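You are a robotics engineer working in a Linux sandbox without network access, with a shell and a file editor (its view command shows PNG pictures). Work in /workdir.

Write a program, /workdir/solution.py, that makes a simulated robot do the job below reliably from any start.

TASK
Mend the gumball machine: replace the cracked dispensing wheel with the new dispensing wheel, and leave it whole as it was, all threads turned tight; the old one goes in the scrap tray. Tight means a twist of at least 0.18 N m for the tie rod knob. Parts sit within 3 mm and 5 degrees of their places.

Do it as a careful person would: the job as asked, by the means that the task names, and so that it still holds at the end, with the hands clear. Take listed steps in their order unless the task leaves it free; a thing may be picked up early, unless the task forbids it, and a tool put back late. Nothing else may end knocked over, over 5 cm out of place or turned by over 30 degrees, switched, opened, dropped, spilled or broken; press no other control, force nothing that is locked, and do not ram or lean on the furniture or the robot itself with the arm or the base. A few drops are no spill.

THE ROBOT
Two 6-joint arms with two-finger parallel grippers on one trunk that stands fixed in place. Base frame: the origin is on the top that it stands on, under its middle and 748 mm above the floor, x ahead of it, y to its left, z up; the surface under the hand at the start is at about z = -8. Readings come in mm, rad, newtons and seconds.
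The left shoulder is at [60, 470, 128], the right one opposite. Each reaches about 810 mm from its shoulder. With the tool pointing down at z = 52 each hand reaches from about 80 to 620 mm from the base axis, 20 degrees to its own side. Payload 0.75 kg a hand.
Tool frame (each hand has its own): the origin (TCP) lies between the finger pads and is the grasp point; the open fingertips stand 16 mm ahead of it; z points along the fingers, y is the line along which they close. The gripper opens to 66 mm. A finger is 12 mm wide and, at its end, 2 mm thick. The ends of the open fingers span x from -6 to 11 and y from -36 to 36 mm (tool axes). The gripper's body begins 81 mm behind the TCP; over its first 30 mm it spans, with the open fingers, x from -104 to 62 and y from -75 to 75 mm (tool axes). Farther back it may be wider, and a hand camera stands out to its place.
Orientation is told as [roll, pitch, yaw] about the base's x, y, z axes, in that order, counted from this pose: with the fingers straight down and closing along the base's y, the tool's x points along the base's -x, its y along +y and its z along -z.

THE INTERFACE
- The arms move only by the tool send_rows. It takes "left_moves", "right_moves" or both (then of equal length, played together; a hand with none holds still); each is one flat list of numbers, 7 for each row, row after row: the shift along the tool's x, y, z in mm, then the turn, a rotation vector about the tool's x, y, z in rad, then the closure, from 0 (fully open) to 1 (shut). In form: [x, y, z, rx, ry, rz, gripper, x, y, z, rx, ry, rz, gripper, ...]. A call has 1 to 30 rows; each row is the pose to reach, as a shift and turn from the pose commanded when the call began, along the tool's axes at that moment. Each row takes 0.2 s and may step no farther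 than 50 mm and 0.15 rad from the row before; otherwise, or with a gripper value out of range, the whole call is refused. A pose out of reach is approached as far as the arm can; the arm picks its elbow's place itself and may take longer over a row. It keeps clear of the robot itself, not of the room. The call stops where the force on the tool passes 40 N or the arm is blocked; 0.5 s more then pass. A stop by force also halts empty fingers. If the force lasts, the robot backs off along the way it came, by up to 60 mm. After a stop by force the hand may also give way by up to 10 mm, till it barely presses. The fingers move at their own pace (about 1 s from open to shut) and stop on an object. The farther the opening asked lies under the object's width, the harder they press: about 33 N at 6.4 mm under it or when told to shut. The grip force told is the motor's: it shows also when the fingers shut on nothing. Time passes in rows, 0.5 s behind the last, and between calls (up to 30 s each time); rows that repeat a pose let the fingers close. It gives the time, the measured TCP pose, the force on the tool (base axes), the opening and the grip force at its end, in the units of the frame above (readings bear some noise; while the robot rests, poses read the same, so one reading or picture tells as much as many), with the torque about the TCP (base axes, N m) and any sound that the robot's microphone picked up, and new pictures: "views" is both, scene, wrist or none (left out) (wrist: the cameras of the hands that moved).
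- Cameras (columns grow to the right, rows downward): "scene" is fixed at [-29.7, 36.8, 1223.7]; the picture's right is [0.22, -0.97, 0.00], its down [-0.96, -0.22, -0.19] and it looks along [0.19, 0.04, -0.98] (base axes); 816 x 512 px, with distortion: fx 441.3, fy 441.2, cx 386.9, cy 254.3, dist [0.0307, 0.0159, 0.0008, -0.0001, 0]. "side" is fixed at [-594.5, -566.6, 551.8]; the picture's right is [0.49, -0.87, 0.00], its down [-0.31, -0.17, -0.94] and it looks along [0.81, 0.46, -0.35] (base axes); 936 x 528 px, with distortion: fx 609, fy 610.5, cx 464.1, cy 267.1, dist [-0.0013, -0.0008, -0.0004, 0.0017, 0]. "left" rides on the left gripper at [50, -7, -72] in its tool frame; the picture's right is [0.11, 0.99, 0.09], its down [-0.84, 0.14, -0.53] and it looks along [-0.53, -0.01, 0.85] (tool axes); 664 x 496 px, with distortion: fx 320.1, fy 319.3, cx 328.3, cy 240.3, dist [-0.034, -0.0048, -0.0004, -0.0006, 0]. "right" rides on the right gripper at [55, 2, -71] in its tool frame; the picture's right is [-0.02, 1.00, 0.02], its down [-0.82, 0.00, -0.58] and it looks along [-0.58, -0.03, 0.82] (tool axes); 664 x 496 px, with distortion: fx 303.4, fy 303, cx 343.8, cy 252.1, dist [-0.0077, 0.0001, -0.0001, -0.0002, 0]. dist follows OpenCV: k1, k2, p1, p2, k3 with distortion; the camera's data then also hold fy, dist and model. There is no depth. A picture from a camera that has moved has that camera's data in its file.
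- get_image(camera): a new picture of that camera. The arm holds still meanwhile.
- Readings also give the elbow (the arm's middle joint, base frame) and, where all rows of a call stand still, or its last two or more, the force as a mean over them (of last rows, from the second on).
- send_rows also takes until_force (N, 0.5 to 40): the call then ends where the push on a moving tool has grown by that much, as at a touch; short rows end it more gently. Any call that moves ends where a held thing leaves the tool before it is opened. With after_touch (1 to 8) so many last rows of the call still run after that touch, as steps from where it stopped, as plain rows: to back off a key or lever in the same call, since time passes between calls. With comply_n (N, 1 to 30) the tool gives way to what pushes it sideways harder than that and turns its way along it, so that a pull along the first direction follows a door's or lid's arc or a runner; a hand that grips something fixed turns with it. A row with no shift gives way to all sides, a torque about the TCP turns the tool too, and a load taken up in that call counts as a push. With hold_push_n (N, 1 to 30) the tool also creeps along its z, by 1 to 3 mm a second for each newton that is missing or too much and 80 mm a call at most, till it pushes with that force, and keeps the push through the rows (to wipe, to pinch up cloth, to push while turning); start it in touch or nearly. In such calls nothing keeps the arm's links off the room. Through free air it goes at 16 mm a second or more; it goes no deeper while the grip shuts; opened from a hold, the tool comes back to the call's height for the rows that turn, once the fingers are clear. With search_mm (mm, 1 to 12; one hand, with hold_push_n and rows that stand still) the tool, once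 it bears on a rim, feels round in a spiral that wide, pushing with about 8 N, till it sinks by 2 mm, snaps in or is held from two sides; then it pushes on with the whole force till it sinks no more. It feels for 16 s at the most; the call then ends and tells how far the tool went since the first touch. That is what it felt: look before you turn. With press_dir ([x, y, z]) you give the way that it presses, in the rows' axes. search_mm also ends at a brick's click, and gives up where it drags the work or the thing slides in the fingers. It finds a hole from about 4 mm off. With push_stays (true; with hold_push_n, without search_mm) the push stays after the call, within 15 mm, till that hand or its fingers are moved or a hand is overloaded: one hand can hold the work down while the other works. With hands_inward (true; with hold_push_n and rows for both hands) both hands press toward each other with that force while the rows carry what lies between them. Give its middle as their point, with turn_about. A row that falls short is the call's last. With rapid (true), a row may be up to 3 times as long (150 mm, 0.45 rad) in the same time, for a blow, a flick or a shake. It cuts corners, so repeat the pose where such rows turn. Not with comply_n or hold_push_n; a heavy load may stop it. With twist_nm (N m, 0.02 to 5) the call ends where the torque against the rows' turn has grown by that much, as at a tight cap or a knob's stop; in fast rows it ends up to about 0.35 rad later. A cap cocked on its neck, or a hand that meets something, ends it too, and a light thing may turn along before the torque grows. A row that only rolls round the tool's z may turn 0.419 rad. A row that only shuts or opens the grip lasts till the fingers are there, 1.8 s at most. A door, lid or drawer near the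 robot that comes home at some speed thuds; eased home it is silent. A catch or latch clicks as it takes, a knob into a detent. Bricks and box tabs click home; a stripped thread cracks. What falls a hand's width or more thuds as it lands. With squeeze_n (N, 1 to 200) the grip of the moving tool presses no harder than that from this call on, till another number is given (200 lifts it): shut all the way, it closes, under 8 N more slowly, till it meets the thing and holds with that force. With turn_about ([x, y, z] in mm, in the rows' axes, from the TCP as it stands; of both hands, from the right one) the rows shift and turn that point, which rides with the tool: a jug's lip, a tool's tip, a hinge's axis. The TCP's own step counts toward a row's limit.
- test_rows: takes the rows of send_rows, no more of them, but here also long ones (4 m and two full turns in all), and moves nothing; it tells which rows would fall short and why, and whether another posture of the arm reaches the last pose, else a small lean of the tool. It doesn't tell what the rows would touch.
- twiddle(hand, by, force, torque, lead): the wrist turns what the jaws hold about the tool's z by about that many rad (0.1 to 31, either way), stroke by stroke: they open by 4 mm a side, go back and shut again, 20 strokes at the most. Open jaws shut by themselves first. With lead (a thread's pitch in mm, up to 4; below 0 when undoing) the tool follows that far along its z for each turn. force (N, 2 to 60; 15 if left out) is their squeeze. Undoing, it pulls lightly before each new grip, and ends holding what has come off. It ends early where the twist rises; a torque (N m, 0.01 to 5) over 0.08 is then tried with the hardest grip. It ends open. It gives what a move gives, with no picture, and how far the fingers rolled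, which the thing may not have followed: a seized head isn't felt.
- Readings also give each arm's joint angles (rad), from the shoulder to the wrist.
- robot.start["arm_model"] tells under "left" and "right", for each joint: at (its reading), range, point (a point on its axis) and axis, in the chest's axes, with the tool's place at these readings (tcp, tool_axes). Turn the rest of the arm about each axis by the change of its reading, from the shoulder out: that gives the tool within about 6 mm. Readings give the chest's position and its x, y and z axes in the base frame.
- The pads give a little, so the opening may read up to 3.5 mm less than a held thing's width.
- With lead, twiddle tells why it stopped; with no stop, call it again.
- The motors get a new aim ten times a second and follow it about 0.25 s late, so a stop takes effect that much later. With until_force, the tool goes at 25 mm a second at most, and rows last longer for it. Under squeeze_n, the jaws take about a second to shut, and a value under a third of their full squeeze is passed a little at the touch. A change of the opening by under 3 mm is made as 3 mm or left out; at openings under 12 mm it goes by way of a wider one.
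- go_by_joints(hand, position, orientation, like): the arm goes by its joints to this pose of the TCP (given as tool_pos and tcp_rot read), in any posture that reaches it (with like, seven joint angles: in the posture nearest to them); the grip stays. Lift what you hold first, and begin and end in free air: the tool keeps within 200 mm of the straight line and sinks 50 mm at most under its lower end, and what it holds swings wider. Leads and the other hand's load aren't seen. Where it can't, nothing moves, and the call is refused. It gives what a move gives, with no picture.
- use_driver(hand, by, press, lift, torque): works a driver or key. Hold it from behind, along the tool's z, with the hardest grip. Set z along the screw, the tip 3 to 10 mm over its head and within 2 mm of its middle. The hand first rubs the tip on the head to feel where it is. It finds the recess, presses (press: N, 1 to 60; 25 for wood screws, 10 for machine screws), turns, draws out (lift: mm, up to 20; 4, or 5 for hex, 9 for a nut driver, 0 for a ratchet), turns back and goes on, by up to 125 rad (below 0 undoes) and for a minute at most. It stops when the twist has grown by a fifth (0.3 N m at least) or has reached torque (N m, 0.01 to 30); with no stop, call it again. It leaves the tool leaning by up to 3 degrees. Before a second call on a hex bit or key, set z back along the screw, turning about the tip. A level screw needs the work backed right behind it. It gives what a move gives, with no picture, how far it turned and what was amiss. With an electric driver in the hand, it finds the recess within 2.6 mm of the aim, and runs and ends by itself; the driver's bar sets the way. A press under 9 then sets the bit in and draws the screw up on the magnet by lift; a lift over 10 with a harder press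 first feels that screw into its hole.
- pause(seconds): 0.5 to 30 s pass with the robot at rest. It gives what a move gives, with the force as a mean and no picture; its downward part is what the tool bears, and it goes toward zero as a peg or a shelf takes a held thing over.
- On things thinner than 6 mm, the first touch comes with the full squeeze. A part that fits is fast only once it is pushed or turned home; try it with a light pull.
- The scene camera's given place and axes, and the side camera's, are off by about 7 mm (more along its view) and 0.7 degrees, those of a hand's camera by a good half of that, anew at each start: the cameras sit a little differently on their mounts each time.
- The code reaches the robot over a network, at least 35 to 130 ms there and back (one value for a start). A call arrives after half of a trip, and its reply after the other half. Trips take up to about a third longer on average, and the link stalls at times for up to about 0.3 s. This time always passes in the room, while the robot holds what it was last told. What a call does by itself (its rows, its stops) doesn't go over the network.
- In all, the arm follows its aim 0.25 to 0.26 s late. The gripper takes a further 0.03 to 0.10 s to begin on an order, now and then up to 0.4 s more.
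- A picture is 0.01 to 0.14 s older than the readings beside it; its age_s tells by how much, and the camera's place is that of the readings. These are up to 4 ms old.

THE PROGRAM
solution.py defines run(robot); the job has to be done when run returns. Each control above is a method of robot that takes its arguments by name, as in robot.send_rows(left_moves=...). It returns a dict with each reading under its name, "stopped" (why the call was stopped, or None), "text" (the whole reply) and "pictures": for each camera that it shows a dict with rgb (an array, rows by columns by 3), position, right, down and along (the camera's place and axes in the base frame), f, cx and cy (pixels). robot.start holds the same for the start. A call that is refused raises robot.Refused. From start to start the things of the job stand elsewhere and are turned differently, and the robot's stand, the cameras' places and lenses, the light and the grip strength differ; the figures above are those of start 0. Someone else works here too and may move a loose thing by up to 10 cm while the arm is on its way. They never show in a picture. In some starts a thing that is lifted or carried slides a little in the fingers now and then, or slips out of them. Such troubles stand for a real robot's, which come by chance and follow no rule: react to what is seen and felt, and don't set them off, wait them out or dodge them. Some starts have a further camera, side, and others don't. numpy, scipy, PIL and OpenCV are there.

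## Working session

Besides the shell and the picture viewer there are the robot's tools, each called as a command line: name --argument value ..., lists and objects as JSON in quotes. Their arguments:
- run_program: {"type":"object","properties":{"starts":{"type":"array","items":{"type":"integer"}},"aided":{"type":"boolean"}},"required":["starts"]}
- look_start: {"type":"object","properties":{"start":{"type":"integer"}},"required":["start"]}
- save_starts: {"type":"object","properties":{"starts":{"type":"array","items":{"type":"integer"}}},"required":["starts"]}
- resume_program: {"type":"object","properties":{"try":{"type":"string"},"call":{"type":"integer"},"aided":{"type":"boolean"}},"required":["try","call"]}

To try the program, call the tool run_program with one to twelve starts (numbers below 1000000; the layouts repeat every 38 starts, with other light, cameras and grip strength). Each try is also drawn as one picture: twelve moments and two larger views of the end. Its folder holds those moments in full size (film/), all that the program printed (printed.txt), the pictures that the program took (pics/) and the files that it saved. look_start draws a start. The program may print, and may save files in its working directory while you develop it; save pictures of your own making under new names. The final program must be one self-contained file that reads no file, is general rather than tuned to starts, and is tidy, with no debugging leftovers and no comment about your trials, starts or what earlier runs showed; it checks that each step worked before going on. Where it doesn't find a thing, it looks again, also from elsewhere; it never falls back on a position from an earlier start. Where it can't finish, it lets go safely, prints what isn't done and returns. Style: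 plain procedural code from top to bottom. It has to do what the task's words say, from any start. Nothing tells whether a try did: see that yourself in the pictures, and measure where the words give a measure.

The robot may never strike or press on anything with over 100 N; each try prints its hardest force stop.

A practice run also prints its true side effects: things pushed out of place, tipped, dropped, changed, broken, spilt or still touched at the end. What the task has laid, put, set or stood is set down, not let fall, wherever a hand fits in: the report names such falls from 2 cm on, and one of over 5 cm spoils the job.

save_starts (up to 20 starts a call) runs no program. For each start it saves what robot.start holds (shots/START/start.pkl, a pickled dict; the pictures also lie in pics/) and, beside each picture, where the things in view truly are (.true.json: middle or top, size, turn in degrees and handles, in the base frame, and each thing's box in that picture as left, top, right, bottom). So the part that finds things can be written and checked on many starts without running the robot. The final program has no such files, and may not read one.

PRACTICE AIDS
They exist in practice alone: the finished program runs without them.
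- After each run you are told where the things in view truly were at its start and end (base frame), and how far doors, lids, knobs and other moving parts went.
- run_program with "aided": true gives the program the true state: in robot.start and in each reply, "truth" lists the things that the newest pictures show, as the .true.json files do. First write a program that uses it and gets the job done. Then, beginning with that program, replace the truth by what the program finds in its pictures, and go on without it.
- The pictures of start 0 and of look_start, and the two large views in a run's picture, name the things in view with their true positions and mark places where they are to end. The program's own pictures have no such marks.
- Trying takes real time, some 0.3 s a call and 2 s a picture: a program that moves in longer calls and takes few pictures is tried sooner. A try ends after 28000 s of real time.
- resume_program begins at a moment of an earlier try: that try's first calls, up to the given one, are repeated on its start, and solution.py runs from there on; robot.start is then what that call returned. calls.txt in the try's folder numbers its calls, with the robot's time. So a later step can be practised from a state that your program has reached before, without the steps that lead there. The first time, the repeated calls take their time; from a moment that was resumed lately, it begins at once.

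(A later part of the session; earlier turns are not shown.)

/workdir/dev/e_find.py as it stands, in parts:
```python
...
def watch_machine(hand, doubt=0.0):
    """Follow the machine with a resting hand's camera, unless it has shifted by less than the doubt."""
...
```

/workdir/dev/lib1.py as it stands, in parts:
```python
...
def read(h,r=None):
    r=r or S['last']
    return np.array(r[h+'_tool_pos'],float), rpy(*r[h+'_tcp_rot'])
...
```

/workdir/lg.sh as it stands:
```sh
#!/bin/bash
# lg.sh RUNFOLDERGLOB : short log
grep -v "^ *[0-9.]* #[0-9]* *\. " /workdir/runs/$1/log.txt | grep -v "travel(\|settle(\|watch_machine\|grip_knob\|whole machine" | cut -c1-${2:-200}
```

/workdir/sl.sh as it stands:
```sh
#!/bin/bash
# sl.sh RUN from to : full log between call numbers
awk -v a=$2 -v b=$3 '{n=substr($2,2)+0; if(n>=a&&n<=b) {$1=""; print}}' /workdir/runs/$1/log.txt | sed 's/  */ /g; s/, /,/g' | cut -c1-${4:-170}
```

View /workdir/pics/c.png

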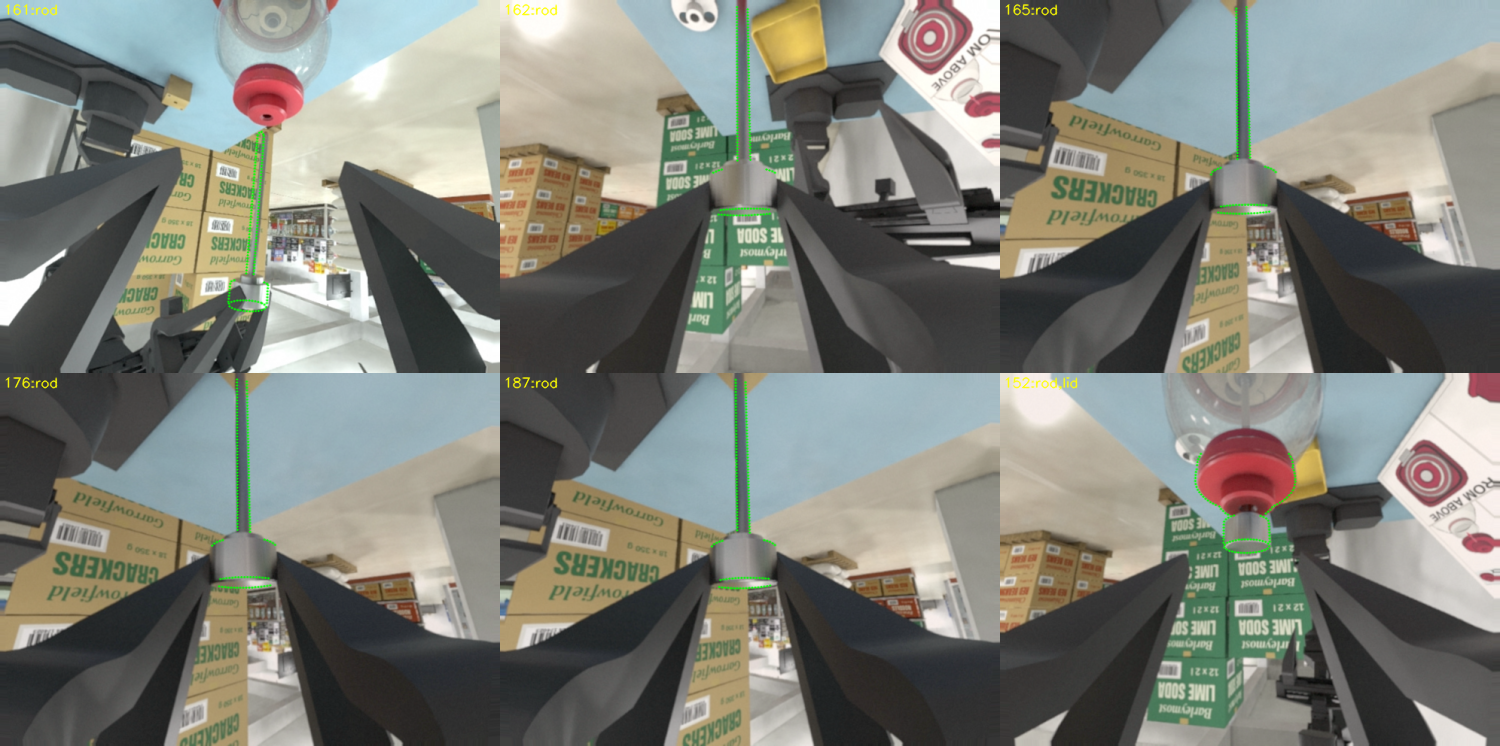

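```bash
cd /workdir; ./lg.sh 020_start23 175 | grep -E "CAL|globe|lid|machine|lower ->" | grep -v "^ *[0-9.]* #[0-9]* *\(put\|lift\|take\|transfer\)" | sed 's/  */ /g' | cut -d' ' -f3- | sed 's/| 0.8.. 1.00 1.00//'
```

```text
#34 CAL left [ 19.19 -6.18 -1.15 -77.79 -15.69 38.84 2. -2.12 -0.82 1.18 -0.32 0.9 ]
#34 CAL right [-33.59 -14.36 3.59 63.09 33.88 -7.77 1.84 -1.63 -1.23 -3.12 1.23 -3.04]
#34 CAL machine [208.8 67.5 -1.5 | 0.0 0.0 -12.3 ] lid [208.8 67.5 185.6 | 0.0 0.0 -12.3 | 0.850 1.00 1.00] ERR [ 1.8 -2.5 -0.5] yaw -102.0 tilt 0
#49 sight_machine(left)
#53 locate(machine v53 20) -> sight(0.89 n83) [209.0 67.4 -1.7 | 0.0 0.0 -11.8 ]
#139 locate(lid v139 20 0.30) -> sight(0.92 n50) [190.9 48.6 185.5 | 0.0 0.0 6.5 ] ERR [ 0.9 -4.4 -0.6] yaw -82.0 tilt 0
#141 locate(lid v141 20 0.30) -> sight(0.94 n53) [191.3 49.7 185.3 | 0.0 0.0 6.5 ] ERR [ 1.3 -4.3 -0.8] yaw -82.0 tilt 0
#145 sight_machine(left)
#148 locate(machine v148 20) -> sight(0.92 n86) [192.3 51.3 -2.2 | 0.0 0.0 8.7 ]
#150 locate(lid v150 20 0.35) -> sight(0.93 n45) [191.7 51.5 185.6 | 0.0 0.0 8.7 ] ERR [ 1.7 -2.5 -0.5] yaw -82.0 tilt 0
#177 lower -> 0.16 
#180 find_free_spot(left lid)
#184 recognize(lid v184 ) -> sight(0.96 n51) [191.9 49.7 185.8 | 0.0 0.0 8.7 ] ERR [ 1.9 -2.3 -0.3] yaw -82.0 tilt 0
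#194 onto_table(left lid [340. 180. -1.54])
#196 locate(lid v196 20 0.35) -> sight(1.00 n89) [342.5 178.1 21.1 | -0.5 0.6 30.5 ] ERR [ 1.7 -2.8 2. ] yaw -60.0 tilt 1
#203 lower -> -0.56 
#206 recognize(lid v206 ) -> sight(1.00 n77) [343.3 186.4 -2.1 | 0.0 0.0 30.0 ] ERR [ 2.3 -3.6 0.8] yaw -60.0 tilt 0
#206 find_free_spot(left globe)
#214 recognize(globe v214 ) -> sight(0.87 n120) [191.5 50.5 91.6 | 0.0 0.0 8.7 ] ERR [ 1.5 -2.5 2. ] yaw -81.0 tilt 0
#222 onto_table(left globe [ 80. 200. -1.54])
#224 locate(globe v224 20 0.35) -> sight(0.86 n149) [81.0 198.7 16.3 | -0.7 -0.6 -0.4 ] ERR [ 2.4 -1.7 1.7] yaw -91.0 tilt 1
#228 lower -> 0.00 
#231 recognize(globe v231 ) -> sight(0.78 n125) [80.1 199.0 -1.3 | 0.0 0.0 0.1 ] ERR [ 3.1 -2. 1.1] yaw -90.0 tilt 0
#233 sight_machine(right)
#237 locate(machine v237 20) -> sight(0.88 n236) [191.7 51.5 -1.7 | 0.0 0.0 7.6 ]
#258 lower -> 0.76 
#270 into_machine(right new wheel)
#288 lower -> 0.75 
#291 into_machine -> True 
#291 sight_machine(left)
#295 locate(machine v295 20) -> sight(0.91 n171) [191.7 51.7 -1.5 | 0.0 0.0 8.4 ]
#297 recognize(globe v297 ) -> sight(0.76 n129) [80.3 199.3 -1.2 | 0.0 0.0 0.1 ] ERR [ 3.3 -1.7 1.2] yaw -90.0 tilt 0
#301 into_machine(left globe)
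#304 locate(globe v304 20 0.35) -> sight(0.88 n157) [191.5 51.3 115.1 | 0.6 0.3 8.3 ] ERR [ 0.8 -2.3 2.5] yaw -81.0 tilt 1
#314 lower -> 8.35 
#318 locate(globe v318 20 0.35) -> sight(0.88 n158) [192.5 46.4 105.4 | -0.8 -0.7 8.3 ] ERR [ 0.9 -2.9 1.8] yaw -81.0 tilt 1
#322 lower -> 8.50 
#326 locate(globe v326 20 0.35) -> sight(0.88 n159) [192.9 46.9 105.9 | -0.1 -0.1 8.9 ] ERR [ 0.8 -3. 2.3] yaw -80.0 tilt 0
#335 lower -> 8.04 
#339 locate(globe v339 20 0.35) -> sight(0.88 n146) [193.2 43.3 110.1 | -2.1 -0.9 8.4 ] ERR [ 1.4 -1.9 2.4] yaw -80.0 tilt 3
#348 lower -> 8.57 
#352 locate(globe v352 20 0.35) -> sight(0.87 n151) [192.7 47.7 104.4 | -0.0 -0.1 9.1 ] ERR [ 0.6 -2.2 1.8] yaw -79.0 tilt 0
#362 lower -> 8.76 
#366 locate(globe v366 20 0.35) -> sight(0.91 n149) [194.5 38.5 108.2 | -3.3 -1.3 8.9 ] ERR [ 1.3 -2.6 2.5] yaw -78.0 tilt 4
#377 lower -> 8.68 
#381 locate(globe v381 20 0.35) -> sight(0.91 n149) [192.2 42.9 108.6 | -1.1 -0.3 7.8 ] ERR [ 1.9 -2.1 3. ] yaw -79.0 tilt 1
#389 lower -> 1.49 
#392 locate(globe v392 20) -> sight(0.83 n122) [191.5 49.9 92.3 | 0.1 -0.3 7.8 ] ERR [ 1.2 -2.2 2.7] yaw -79.0 tilt 0
#392 into_machine -> True 
#394 recognize(lid v394 ) -> sight(1.00 n75) [343.4 186.6 -2.0 | 0.0 0.0 30.0 ] ERR [ 2.4 -3.4 0.9] yaw -60.0 tilt 0
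#399 into_machine(left lid)
#402 locate(lid v402 20 0.35) -> sight(0.97 n89) [193.4 51.0 206.0 | 0.1 -1.1 6.6 ] ERR [ 1.2 -3. 0.9] yaw -83.0 tilt 1
#412 lower -> 0.12 
#415 locate(lid v415 20) -> sight(0.92 n53) [192.0 52.1 185.6 | -0.8 -0.1 6.3 ] ERR [ 1. -2.7 -0.5] yaw -83.0 tilt 0
#415 into_machine -> False 
#417 recognize(lid v417 ) -> sight(0.94 n51) [192.1 52.3 185.7 | 0.0 0.0 6.3 ] ERR [ 1.1 -2.7 -0.4] yaw -83.0 tilt 0
#422 into_machine(left lid)
#425 locate(lid v425 20 0.35) -> sight(0.99 n90) [192.5 50.4 209.5 | 0.7 0.2 6.6 ] ERR [ 1.5 -2.7 1.4] yaw -82.0 tilt 0
#431 lower -> -0.02 
#434 locate(lid v434 20) -> sight(0.93 n55) [191.3 52.4 186.0 | -0.3 -0.6 7.1 ] ERR [ 1.1 -2.5 -0.1] yaw -85.0 tilt 0
#434 into_machine -> False 
#436 recognize(lid v436 ) -> sight(0.92 n50) [191.5 52.4 185.9 | 0.0 0.0 7.1 ] ERR [ 1.5 -2.6 -0.2] yaw -85.0 tilt 0
#443 into_machine(left lid)
#446 locate(lid v446 20 0.35) -> sight(1.00 n87) [191.8 49.7 206.0 | 0.2 -0.0 6.9 ] ERR [ 0.8 -3.3 -0.1] yaw -85.0 tilt 0
#452 lower -> 0.04 
#455 locate(lid v455 20) -> sight(0.96 n50) [191.6 48.8 185.8 | -0.2 -0.3 6.9 ] ERR [ 1.5 -3.2 -0.3] yaw -85.0 tilt 0
#455 into_machine -> True 
#461 into_machine(left rod)
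#477 lower -> 0.23 
#479 into_machine -> True 
#479 sight_machine(left)
#483 locate(machine v483 20) -> sight(0.91 n88) [192.4 51.1 -1.9 | 0.0 0.0 8.8 ]
#582 locate(lid v582 20 0.35) -> sight(0.97 n33) [196.3 43.7 185.8 | 0.0 0.0 -0.1 ] ERR [ 1.3 -2.3 -0.3] yaw -101.0 tilt 0
```

```bash
cd /workdir && ./sl.sh 020_start23 302 352 135 | sed 's/ gap.*//; s/| 0.850.*//' | grep -v travel; ./sl.sh 020_start23 113 132 150 | sed 's/| 0.850.*//'
```

```text
 #302 . l n13 P[192.2 49.9 225.1] h-1.35 l0.44 F[-0.2,-0.4,0.4] T[0.05,0.0,0.06]
 #303 watch_machine(right 2.50) -> None [192.2 46.9 -1.5 | 0.0 0.0 6.7 
 #304 locate(globe v304 20 0.35) -> sight(0.88 n157) [191.5 51.3 115.1 | 0.6 0.3 8.3 
 #304 settle(left P[192.3 46.7 215.3] h-1.35 l0.45 0.80 5.00 [48.45 -0.44 98.83])
 #305 . l n3 P[191.4 45.8 210.8] h-1.36 l0.45 F[0.9,0.2,0.2] T[0.06,0.02,-0.02]
 #306 . l n1 P[191.3 44.8 210.4] h-1.36 l0.45 F[1.8,-3.6,-1.0] T[0.02,-0.04,-0.04]
 #307 . l n2 P[192.5 47.6 213.7] h-1.35 l0.45 F[0.5,-1.0,-2.8] T[-0.05,0.04,-0.07]
 #308 . l n1 P[191.9 47.8 215. ] h-1.35 l0.45 F[-0.6,0.9,-3.8] T[-0.06,-0.02,0.08]
 #309 . l n1 P[192.2 46.5 216.5] h-1.35 l0.46 F[-0.8,3.7,-2.9] T[-0.03,0.03,0.04]
 #309 lower(left P[192.3 46.7 200.8] h-1.35 l0.45 )
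 #310 . l n2 P[192.8 46.3 214.3] h-1.36 l0.46 F[-0.2,-1.3,-0.1] T[0.06,0.07,0.0]
 #311 . l n2 P[192.2 47.5 210.1] h-1.36 l0.45 F[-0.7,-0.4,1.3] T[0.1,-0.02,-0.02]
 #312 . l n2 P[192.9 45.2 209.2] h-1.35 l0.46 F[-1.6,0.2,5.9] T[0.23,-0.1,0.07]
 #313 . l n2 P[193.1 44.7 209.1] h-1.36 l0.47 F[0.0,-1.7,10.1] T[0.09,-0.25,0.22]
 #314 . l n1 P[192.6 46.3 208.7] h-1.36 l0.46 F[-0.2,1.8,4.9] T[-0.18,0.02,0.0]
 #314 lower -> 8.35
 #315 . l n2 P[191.8 46.4 216.7] h-1.35 l0.45 F[-1.7,5.1,-2.5] T[-0.08,-0.02,-0.08]
 #316 . l n5 P[191.4 47.4 215.2] h-1.35 l0.45 F[0.8,-1.1,1.6] T[0.04,0.06,0.03]
 #317 watch_machine(right 2.50) -> None [192.2 46.9 -1.5 | 0.0 0.0 6.7 
 #318 locate(globe v318 20 0.35) -> sight(0.88 n158) [192.5 46.4 105.4 | -0.8 -0.7 8.3 
 #318 settle(left P[192.5 46.2 215. ] h-1.35 l0.43 0.80 5.00 [46.32 0.52 99.52])
 #318 lower(left P[192.5 46.2 200.5] h-1.35 l0.43 )
 #319 . l n2 P[192.1 46.8 209.5] h-1.35 l0.43 F[-1.6,5.5,-2.7] T[-0.04,-0.05,0.07]
 #320 . l n2 P[193.2 45.1 209.1] h-1.35 l0.44 F[-0.9,0.7,5.7] T[0.19,-0.17,0.02]
 #321 . l n2 P[193.3 44.4 209. ] h-1.35 l0.45 F[-0.6,-0.9,10.0] T[0.24,-0.24,-0.01]
 #322 . l n1 P[192.9 45. 208.8] h-1.35 l0.44 F[-0.2,0.7,7.5] T[-0.1,-0.1,-0.1]
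 #322 lower -> 8.50
 #323 . l n2 P[192.7 46.6 214.4] h-1.34 l0.41 F[-1.4,4.6,-3.3] T[-0.07,-0.02,-0.02]
 #324 . l n5 P[193.1 46.3 215.6] h-1.34 l0.42 F[0.2,-0.2,1.1] T[0.04,0.04,0.06]
 #325 watch_machine(right 2.50) -> None [192.2 46.9 -1.5 | 0.0 0.0 6.7 
 #326 locate(globe v326 20 0.35) -> sight(0.88 n159) [192.9 46.9 105.9 | -0.1 -0.1 8.9 
 #326 settle(left P[192.3 47.5 214.9] h-1.35 l0.41 0.80 5.00 [ 44.9 1.12 100.13])
 #327 . l n1 P[191.7 47.4 212.6] h-1.35 l0.41 F[0.3,-4.0,0.5] T[0.04,0.0,0.06]
 #328 . l n1 P[192.1 47.7 211.8] h-1.35 l0.41 F[-0.3,-0.7,-3.4] T[-0.07,0.02,0.07]
 #329 . l n1 P[193.1 47.5 215. ] h-1.35 l0.41 F[-0.8,-0.2,-2.5] T[-0.07,0.0,-0.09]
 #330 . l n1 P[192. 46.9 215.3] h-1.35 l0.41 F[1.0,-3.9,0.4] T[0.11,-0.02,-0.02]
 #330 lower(left P[192.3 47.5 200.4] h-1.35 l0.41 )
 #331 . l n2 P[192.4 47.5 212.5] h-1.35 l0.42 F[1.1,-5.7,-0.2] T[0.1,0.01,-0.02]
 #332 . l n2 P[193.1 47.3 208.9] h-1.34 l0.42 F[0.7,-1.7,1.4] T[0.13,-0.01,-0.04]
 #333 . l n2 P[192.7 46.1 208.5] h-1.35 l0.43 F[0.6,-1.4,7.7] T[0.18,-0.22,0.14]
 #334 . l n2 P[192.5 46.5 208.5] h-1.35 l0.43 F[0.1,0.9,9.5] T[-0.08,-0.18,0.12]
 #335 . l n1 P[191.7 48.9 207.8] h-1.35 l0.41 F[0.5,3.0,2.4] T[-0.21,0.1,-0.07]
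 #335 lower -> 8.04
 #336 . l n2 P[192.3 47. 217. ] h-1.35 l0.41 F[-0.2,5.0,-2.6] T[-0.03,-0.06,-0.09]
 #337 . l n5 P[192.2 45.8 219.5] h-1.35 l0.41 F[0.2,0.2,-0.1] T[0.06,-0.03,0.04]
 #338 watch_machine(right 2.50) -> None [192.2 46.9 -1.5 | 0.0 0.0 6.7 
 #339 locate(globe v339 20 0.35) -> sight(0.88 n146) [193.2 43.3 110.1 | -2.1 -0.9 8.4 
 #339 settle(left P[193.2 43.9 214.7] h-1.34 l0.37 0.80 5.00 [ 40.83 1.75 101.59])
 #340 . l n2 P[193. 42.8 212.2] h-1.35 l0.37 F[-1.3,4.7,-2.9] T[-0.05,0.02,0.05]
 #341 . l n1 P[192.6 43.2 214. ] h-1.34 l0.36 F[0.0,1.4,-3.5] T[-0.03,-0.02,-0.06]
 #342 . l n1 P[193. 43.6 211.4] h-1.34 l0.37 F[2.5,-5.5,-0.3] T[0.08,-0.02,-0.01]
 #343 . l n1 P[193.1 43.8 214.3] h-1.34 l0.36 F[-0.5,-0.3,-4.0] T[-0.05,-0.06,-0.03]
 #343 lower(left P[193.2 43.9 200.2] h-1.34 l0.37 )
 #344 . l n2 P[193.2 44.2 211.4] h-1.34 l0.37 F[0.9,-4.1,0.9] T[0.09,0.0,0.02]
 #345 . l n2 P[193.3 44.1 208.8] h-1.34 l0.37 F[1.0,-4.2,3.0] T[0.18,-0.04,0.07]
 #346 . l n2 P[193.9 42.2 209. ] h-1.34 l0.39 F[-0.5,-1.8,8.3] T[0.25,-0.09,0.09]
 #347 . l n2 P[193.5 43.3 208.8] h-1.35 l0.38 F[-1.6,1.9,10.6] T[-0.09,-0.25,0.15]
 #348 . l n1 P[192.8 44.8 208.5] h-1.35 l0.37 F[-1.1,2.8,3.1] T[-0.27,0.01,0.01]
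 #348 lower -> 8.57
 #349 . l n2 P[193.7 44.4 214.8] h-1.35 l0.36 F[-0.9,4.7,-2.8] T[-0.07,-0.03,-0.05]
 #350 . l n5 P[193.3 46.1 213.8] h-1.33 l0.35 F[0.2,-2.1,-0.1] T[0.04,0.02,0.04]
 #351 watch_machine(right 2.50) -> None [192.2 46.9 -1.5 | 0.0 0.0 6.7 
 #352 locate(globe v352 20 0.35) -> sight(0.87 n151) [192.7 47.7 104.4 | -0.0 -0.1 9.1 
 #352 settle(left P[194.4 45.5 214.5] h-1.34 l0.35 0.80 5.00 [ 39.33 2.32 102.02])
 #113 . l n1 P[198.3 56.1 236.4] h0.95 l0.01 F[-0.2,0.5,-2.9] T[-0.03,0.02,-0.06] gap 41.4 gf 0
 #113 grip_knob(left 6.13 2.20)
 #114 . l n12 P[198.9 56.6 238.6] h2.85 l0.01 F[-0.8,1.5,-2.2] T[-0.04,-0.04,0.07] gap 41.4 gf 0
 #115 watch_machine(right) -> None [199.6 55.7 -1.7 | 0.0 0.0 -2.2 
 #115 settle(left P[199.6 55.7 235.1] h2.84 l0.00 1.20)
 #116 . l n1 P[202.2 56.8 237.5] h2.83 l0.01 F[-2.0,2.8,0.4] T[0.07,0.0,0.06] gap 41.4 gf 0
 #117 . l n1 P[202.4 56.4 233.7] h2.83 l0.00 F[-1.3,5.0,-2.3] T[-0.07,-0.06,-0.05] gap 41.4 gf 0
 #118 . l n1 P[200.5 56.6 233. ] h2.84 l0.01 F[-0.7,1.3,-2.9] T[-0.06,-0.01,-0.1] gap 41.4 gf 0
 #119 . l n1 P[198.7 55.7 233.6] h2.84 l0.01 F[-0.2,-0.7,-1.7] T[0.08,-0.03,0.01] gap 41.4 gf 0
 #120 . l n1 P[199.5 55.6 234.1] h2.84 l0.01 F[0.7,0.8,0.4] T[0.01,-0.07,0.03] gap 25.3 gf 32
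 #121 . l n12 P[192.9 52.3 234.5] h0.93 l0.01 F[-1.7,-1.1,-0.8] T[-0.07,-0.01,-0.05] gap 25.3 gf 32
 #122 . l n1 P[193.9 52.9 234.2] h0.94 l0.00 F[-0.2,-0.6,-1.7] T[-0.04,-0.05,-0.03] gap 41.4 gf 0
 #122 grip_knob(left 7.00 2.20)
 #123 . l n11 P[195.4 53.3 236.3] h2.85 l0.00 F[0.1,0.1,-0.6] T[0.04,-0.03,0.07] gap 41.4 gf 0
 #124 watch_machine(right) -> None [195.1 51.2 -1.7 | 0.0 0.0 3.2 
 #124 settle(left P[195.1 51.2 236. ] h2.82 l0.00 1.20)
 #125 . l n1 P[195.3 52.9 237. ] h2.81 l0.00 F[-1.9,6.1,-1.9] T[0.01,-0.07,0.08] gap 41.4 gf 0
 #126 . l n1 P[195.8 50.9 235.3] h2.82 l0.00 F[-1.7,6.4,-2.1] T[0.02,0.07,-0.06] gap 41.4 gf 0
 #127 . l n1 P[197.2 51.2 235.9] h2.82 l0.01 F[-3.0,8.9,-0.4] T[-0.2,-0.05,-0.02] gap 25.1 gf 32
 #128 . l n12 P[188.8 47. 236.3] h0.91 l0.01 F[-1.8,3.3,0.6] T[-0.07,-0.01,-0.09] gap 25.1 gf 32
 #129 . l n1 P[192.3 48.7 236.2] h0.92 l0.01 F[-2.4,4.4,-2.7] T[-0.06,0.03,-0.07] gap 42.0 gf 0
 #129 grip_knob(left 7.88 2.20)
 #130 . l n11 P[193.2 48.7 236.6] h2.84 l0.00 F[-0.9,-1.0,-1.0] T[0.03,0.05,0.07] gap 42.0 gf 0
 #131 watch_machine(right) -> None [192.8 48.5 -1.7 | 0.0 0.0 6.2 
 #131 settle(left P[192.8 48.5 236.8] h2.82 l0.00 1.20)
 #132 . l n1 P[193.6 49.3 236.5] h2.83 l0.00 F[-1.6,5.2,0.0] T[-0.05,-0.06,0.01] gap 25.3 gf 32
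```

```bash
cd /workdir && for s in 14 31 5; do echo S$s; grep -v "^ *[0-9.]* #[0-9]* *\. " runs/020_start$s/log.txt | awk '/recognize\(old wheel/{p=1} /transfer\(left globe/{if(p)exit} p' | grep -E "wheel v|machine v|watch_m|lower ->|into_machine ->|recover" | sed 's/  */ /g' | cut -d' ' -f3- | sed 's/| [01]\.... 1.00 1.00//' | cut -c1-150; done; for s in 3 5 6 14 17 20 23 31; do python3 - $s <<'E'
import re,sys,numpy as np
L=open('/workdir/runs/020_start%s/log.txt'%sys.argv[1]).read(); o=[]
for m in re.finditer(r'sight_machine\((\w+)\).*?watch_machine.*?\[(.*?)\|.*?locate\(machine.*?\[(.*?)\|',L,re.S):
    o.append(m[1][0]+str((np.array(m[2].split(),float)-np.array(m[3].split(),float)).round(1)))
print(sys.argv[1],*o)
E
done
```

```text
S14
#248 recognize(old wheel v248 ) -> sight(0.83 n99) [181.1 51.2 79.2 | 0.0 0.0 17.6 ] ERR [-3.9 -3.8 0.1] yaw -102.0 tilt 0
#250 recognize(old wheel v250 ) -> sight(0.94 n126) [181.5 51.8 79.4 | 0.0 0.0 17.6 ] ERR [-3.5 -3.2 0.2] yaw -102.0 tilt 0
#262 locate(old wheel v262 20 0.35) -> sight(0.91 n182) [182.2 -184.5 48.6 | 0.9 0.1 10.5 ] ERR [-4.8 -3.7 0.5] yaw -109.0 tilt 1
#271 lower -> -0.32 
#274 recognize(old wheel v274 ) -> sight(0.96 n129) [183.6 -184.2 -2.0 | 0.0 0.0 10.0 ] ERR [-5.4 -4.2 -0.1] yaw -110.0 tilt 0
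#278 recognize(new wheel v278 ) -> sight(1.00 n141) [27.3 -115.1 -5.1 | 0.0 0.0 -40.5 ] ERR [-5.7 -2.1 0.7] yaw 80.0 tilt 0
#284 watch_machine(left 2.50) -> None [181.2 51.5 -6.0 | 0.0 0.0 -12.2 ]
#285 locate(new wheel v285 20 0.35) -> sight(0.88 n180) [178.4 51.9 124.4 | -0.2 1.0 17.8 ] ERR [-4.4 -3. 0.3] yaw 138.0 tilt 1
#295 lower -> 0.31 
#298 locate(new wheel v298 20) -> sight(0.96 n122) [182.1 50.1 79.1 | 0.3 0.0 22.3 ] ERR [-3.9 -4. -0. ] yaw 143.0 tilt 0
#298 into_machine -> False 
#300 recognize(new wheel v300 ) -> sight(0.95 n139) [181.8 49.9 79.5 | 0.0 0.0 22.3 ] ERR [-4.2 -4.1 0.4] yaw 143.0 tilt 0
#306 watch_machine(left 2.50) -> None [181.2 51.5 -6.0 | 0.0 0.0 -12.2 ]
#307 locate(new wheel v307 20 0.35) -> sight(0.89 n179) [182.1 55.9 131.0 | 0.8 -0.3 21.5 ] ERR [-4. -3.3 0.9] yaw 142.0 tilt 1
#317 lower -> 0.31 
#320 locate(new wheel v320 20) -> sight(0.96 n141) [181.0 50.9 79.2 | 0.4 -0.2 19.6 ] ERR [-4.1 -3.2 0.1] yaw 140.0 tilt 0
#320 into_machine -> True 
#322 watch_machine(right) -> None [182.2 53.3 -6.0 | 0.0 0.0 -11.9 ]
#324 locate(machine v324 20) -> sight(0.86 n207) [181.0 52.8 -6.2 | 0.0 0.0 -12.0 ]
S31
#250 recognize(old wheel v250 ) -> sight(0.94 n168) [199.2 49.1 75.1 | 0.0 0.0 32.5 ] ERR [ 4.2 -1.9 3. ] yaw -87.0 tilt 0
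#252 recognize(old wheel v252 ) -> sight(0.95 n185) [199.3 49.5 75.3 | 0.0 0.0 32.5 ] ERR [ 4.3 -1.5 3.1] yaw -87.0 tilt 0
#263 locate(old wheel v263 20 0.35) -> sight(0.93 n227) [177.3 -129.7 56.1 | 0.8 -0.1 29.4 ] ERR [ 1.3 -0.9 3. ] yaw -90.0 tilt 1
#274 lower -> -0.59 
#277 recognize(old wheel v277 ) -> sight(0.96 n173) [175.7 -124.9 -0.9 | 0.0 0.0 29.7 ] ERR [ 1.7 -0.9 2. ] yaw -89.0 tilt 0
#281 recognize(new wheel v281 ) -> sight(1.00 n180) [7.3 -157.9 -4.8 | 0.0 0.0 55.9 ] ERR [2.3 1.1 2. ] yaw 57.0 tilt 0
#288 watch_machine(left 2.50) -> None [199.3 49.2 -4.4 | 0.0 0.0 3.5 ]
#289 locate(new wheel v289 20 0.35) -> sight(0.88 n226) [202.6 48.9 119.5 | -0.1 0.1 32.2 ] ERR [ 3.7 -0. 2.4] yaw 33.0 tilt 0
#303 lower -> 0.31 
#306 locate(new wheel v306 20) -> sight(0.96 n165) [199.7 48.7 74.9 | 0.2 -0.1 26.6 ] ERR [ 3.7 -0.3 2.8] yaw 28.0 tilt 0
#306 into_machine -> False 
#308 recognize(new wheel v308 ) -> sight(0.94 n182) [199.8 48.4 75.2 | 0.0 0.0 26.7 ] ERR [ 3.8 -0.6 3.1] yaw 28.0 tilt 0
#318 watch_machine(left 2.50) -> None [199.3 49.2 -4.4 | 0.0 0.0 3.5 ]
#319 locate(new wheel v319 20 0.35) -> sight(0.89 n228) [200.0 49.5 126.6 | 0.4 -0.3 34.3 ] ERR [ 2.9 -0.6 2.4] yaw 35.0 tilt 1
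#328 lower -> 0.43 
#331 locate(new wheel v331 20) -> sight(0.93 n169) [199.9 48.4 75.0 | 0.2 -0.1 29.4 ] ERR [ 3.8 -0.7 2.8] yaw 30.0 tilt 0
#331 into_machine -> True 
#333 watch_machine(right) -> None [199.6 45.9 -4.4 | 0.0 0.0 2.8 ]
#335 locate(machine v335 20) -> sight(0.93 n227) [199.7 48.8 -4.4 | 0.0 0.0 4.1 ]
S5
#248 recognize(old wheel v248 ) -> sight(0.92 n117) [166.4 -19.9 85.1 | 0.0 0.0 37.8 ] ERR [-3.6 1.1 2.3] yaw -83.0 tilt 0
#250 recognize(old wheel v250 ) -> sight(0.95 n172) [166.8 -19.9 85.2 | 0.0 0.0 37.7 ] ERR [-3.2 1.1 2.3] yaw -83.0 tilt 0
#264 locate(old wheel v264 20 0.35) -> sight(0.84 n211) [229.8 -262.7 48.2 | 0.9 0.3 9.8 ] ERR [-1.2 2. 1.4] yaw -111.0 tilt 1
#277 lower -> -1.02 
#280 recognize(old wheel v280 ) -> sight(0.97 n159) [229.1 -264.5 -3.9 | 0.0 0.0 9.2 ] ERR [-0.9 1.5 1.2] yaw -112.0 tilt 0
#284 recognize(new wheel v284 ) -> sight(1.00 n222) [29.9 -311.1 -6.3 | 0.0 0.0 -3.2 ] ERR [-0.1 -0.1 2.8] yaw -4.0 tilt 0
#290 recover(right new wheel)
#294 recognize(new wheel v294 ) -> sight(1.00 n210) [29.2 -309.2 -6.8 | 0.0 0.0 -5.1 ] ERR [ 0.2 -0.2 2.3] yaw -6.0 tilt 0
#300 watch_machine(left 2.50) -> None [169.3 -18.6 -7.8 | 0.0 0.0 8.1 ]
#301 locate(new wheel v301 20 0.35) -> sight(1.00 n244) [166.4 -20.9 133.6 | -0.1 0.2 -82.5 ] ERR [-3.6 2.2 2.7] yaw -83.0 tilt 0
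#309 lower -> 37.19 
#312 watch_machine(left 2.50) -> None [169.3 -18.6 -7.8 | 0.0 0.0 8.1 ]
#313 locate(new wheel v313 20 0.35) -> sight(1.00 n244) [169.7 -16.7 134.6 | 0.3 -0.1 -82.9 ] ERR [-3.4 1.2 2.8] yaw -84.0 tilt 0
#323 lower -> 0.49 
#326 locate(new wheel v326 20) -> sight(0.97 n241) [167.2 -19.4 85.1 | 1.9 0.5 -81.9 ] ERR [-3.6 1.1 2.3] yaw -83.0 tilt 0
#326 into_machine -> True 
#328 watch_machine(right) -> None [166.8 -19.4 -7.8 | 0.0 0.0 7.3 ]
#330 locate(machine v330 20) -> sight(0.93 n216) [167.1 -18.6 -7.4 | 0.0 0.0 8.2 ]
3 l[1.2 0.6 0.3] r[-0.8  0.5  0. ]
5 r[2.  1.  0.2] l[-1.9 -0.4  0.1] r[2.9 1.9 0. ] l[-0.3 -0.8 -0.4] r[1.9 0.3 0.1]
6 l[ 2.1 -1.   0.2] l[ 1.8 -1.3  0.1] r[-0.2  1.3 -0.4] l[ 1.5 -2.  -0.1] l[ 1.5 -2.   0.3]
14 l[ 0.3  0.2 -0.1] l[ 0.6  1.1 -0.1] r[0.5 1.5 0.2] l[1.2 0.5 0.2] l[ 0.7  0.7 -0.2]
17 r[ 2.6  2.3 -0.1] l[-0.1 -0.6  0.1] r[ 2.8  3.1 -0.3] l[ 1.1 -0.8  0.2] r[ 0.9  2.2 -0.2]
20 l[-1.4 -1.5 -0.1] l[-1.2 -1.4  0.3] r[ 1.4 -1.  -0.4] l[-0.1 -2.  -0.4] l[-0.4 -1.1  0.4]
23 l[ 0.2 -3.4  0.2] l[ 0.3 -3.1  0.5] r[ 1.2 -0.2 -0.5] l[ 0.3 -4.8 -0.2] l[ 0.9 -2.3  0.4]
31 l[-1.3 -2.3  0.5] l[-0.6 -1.3  0.2] r[ 0.6 -0.6 -0.7] l[-0.1 -2.9  0. ] l[-0.9 -2.4  0.5]
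```

```bash
cd /workdir && ./sl.sh 020_start14 283 298 125 | sed 's/| 0.9.*//' | grep -v travel; ./sl.sh 020_start31 287 306 125 | sed 's/| 0.8.*//' | grep -v travel
```

```text
 #283 . r n23 P[178.7 52.8 155.7] h1.92 l0.30 F[-1.0,2.4,0.9] T[-0.1,0.0,-0.05] gap 27.4 gf 33
 #284 watch_machine(left 2.50) -> None [181.2 51.5 -6.0 | 0.0 0.0 -12.2 
 #285 locate(new wheel v285 20 0.35) -> sight(0.88 n180) [178.4 51.9 124.4 | -0.2 1.0 17.8 
 #285 settle(right P[181. 52.3 150.1] h1.92 l0.30 0.80 5.00 [ 9.94 -0.03 29.64])
 #286 . r n2 P[181.1 52.3 148. ] h1.92 l0.29 F[2.1,6.6,0.7] T[-0.03,0.07,-0.05] gap 27.4 gf 33
 #286 lower(right P[181. 52.3 109.6] h1.92 l0.30 )
 #287 . r n2 P[182. 53. 144.] h1.93 l0.30 F[2.6,7.6,0.6] T[-0.06,0.09,-0.01] gap 27.4 gf 33
 #288 . r n2 P[182.1 51.8 138.8] h1.93 l0.29 F[1.9,5.5,0.5] T[-0.04,-0.04,0.01] gap 27.4 gf 33
 #289 . r n2 P[181.7 51.7 132.3] h1.92 l0.30 F[0.8,0.5,1.3] T[0.02,-0.06,0.05] gap 27.4 gf 33
 #290 . r n2 P[180.8 51.4 125.4] h1.92 l0.29 F[1.6,0.7,1.3] T[0.04,-0.06,-0.04] gap 27.4 gf 33
 #291 . r n2 P[180.5 52.2 120.1] h1.92 l0.29 F[0.9,1.9,2.7] T[-0.03,-0.01,-0.03] gap 27.4 gf 33
 #292 . r n2 P[180.6 52. 113.5] h1.92 l0.29 F[0.4,1.2,2.2] T[-0.06,0.0,-0.04] gap 27.4 gf 34
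 #293 . r n2 P[181. 53. 110.] h1.92 l0.30 F[3.0,2.4,8.7] T[-0.26,0.12,0.11] gap 27.4 gf 33
 #294 . r n2 P[181. 53. 109.9] h1.92 l0.31 F[0.6,-2.3,11.5] T[-0.13,0.13,0.04] gap 27.4 gf 33
 #295 . r n1 P[181. 52.9 109.9] h1.92 l0.31 F[-0.6,-2.8,8.8] T[0.01,0.03,0.02] gap 27.4 gf 33
 #295 lower -> 0.31
 #296 . r n1 P[178.8 53.2 107.6] h1.93 l0.30 F[1.1,2.4,5.1] T[-0.11,0.06,-0.02] gap 49.2 gf 0
 #297 . r n8 P[192.6 18.7 136.7] h1.91 l0.29 F[1.6,6.9,0.4] T[0.04,0.01,-0.07] gap 49.2 gf 0
 #298 locate(new wheel v298 20) -> sight(0.96 n122) [182.1 50.1 79.1 | 0.3 0.0 22.3 
 #298 into_machine -> False
 #298 take(right new wheel)
 #287 . r n17 P[202.9 50. 150.5] h1.33 l0.30 F[0.5,0.4,2.0] T[-0.11,-0.06,0.03] gap 24.9 gf 33
 #288 watch_machine(left 2.50) -> None [199.3 49.2 -4.4 | 0.0 0.0 3.5 
 #289 locate(new wheel v289 20 0.35) -> sight(0.88 n226) [202.6 48.9 119.5 | -0.1 0.1 32.2 
 #289 settle(right P[199.6 50.2 143.5] h1.33 l0.30 0.80 5.00 [10.18 -0. 29.27])
 #290 . r n2 P[201.3 50.5 140.9] h1.33 l0.29 F[0.5,1.7,1.8] T[-0.1,-0.05,-0.01] gap 24.9 gf 33
 #291 . r n1 P[198.5 50.5 138.9] h1.34 l0.29 F[2.1,6.5,-0.1] T[-0.06,-0.01,0.05] gap 24.9 gf 33
 #292 . r n1 P[199.6 50.2 138.9] h1.33 l0.29 F[2.1,7.2,0.0] T[-0.06,0.03,0.03] gap 24.9 gf 33
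 #293 . r n1 P[199.8 50. 143.1] h1.33 l0.30 F[0.9,7.3,-0.5] T[0.02,0.01,-0.05] gap 24.9 gf 33
 #293 lower(right P[199.6 50.2 105.3] h1.33 l0.30 )
 #294 . r n2 P[198.8 50.3 139.9] h1.33 l0.31 F[0.7,3.4,2.1] T[-0.03,-0.02,-0.03] gap 24.9 gf 33
 #295 . r n2 P[199.5 50.1 137. ] h1.33 l0.31 F[1.0,1.6,1.7] T[-0.08,0.03,-0.05] gap 24.9 gf 33
 #296 . r n2 P[199.7 49.8 131.4] h1.33 l0.30 F[-0.3,3.3,1.9] T[-0.04,0.0,-0.09] gap 24.9 gf 33
 #297 . r n2 P[199.7 50.1 124.9] h1.33 l0.30 F[1.1,3.1,2.8] T[0.02,0.01,0.01] gap 24.9 gf 33
 #298 . r n2 P[199.1 50.2 119.6] h1.33 l0.30 F[0.4,1.9,0.8] T[-0.06,-0.04,-0.03] gap 24.9 gf 32
 #299 . r n2 P[199.6 50.3 113.2] h1.34 l0.30 F[-0.1,2.2,1.8] T[-0.04,-0.03,-0.05] gap 24.9 gf 33
 #300 . r n2 P[199.4 50.2 108.7] h1.33 l0.30 F[-0.1,1.4,1.6] T[-0.1,0.03,0.03] gap 24.9 gf 33
 #301 . r n2 P[199.7 50.6 105.6] h1.33 l0.31 F[-0.1,-0.2,6.9] T[-0.38,-0.05,-0.01] gap 24.9 gf 34
 #302 . r n2 P[199.8 50.7 105.6] h1.33 l0.31 F[-1.4,-1.2,10.7] T[-0.26,-0.21,-0.08] gap 24.9 gf 33
 #303 . r n1 P[199.8 50.7 105.5] h1.33 l0.31 F[-0.4,-0.2,7.8] T[-0.04,-0.17,-0.01] gap 24.9 gf 32
 #303 lower -> 0.31
 #304 . r n1 P[193.1 51.6 102.2] h1.34 l0.30 F[-1.1,0.5,6.6] T[-0.08,-0.08,0.02] gap 46.8 gf 0
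 #305 . r n8 P[191.6 14.8 129.9] h1.34 l0.29 F[2.2,6.4,-0.2] T[0.07,0.01,0.04] gap 47.0 gf 0
 #306 locate(new wheel v306 20) -> sight(0.96 n165) [199.7 48.7 74.9 | 0.2 -0.1 26.6 
 #306 into_machine -> False
 #306 take(right new wheel)
```

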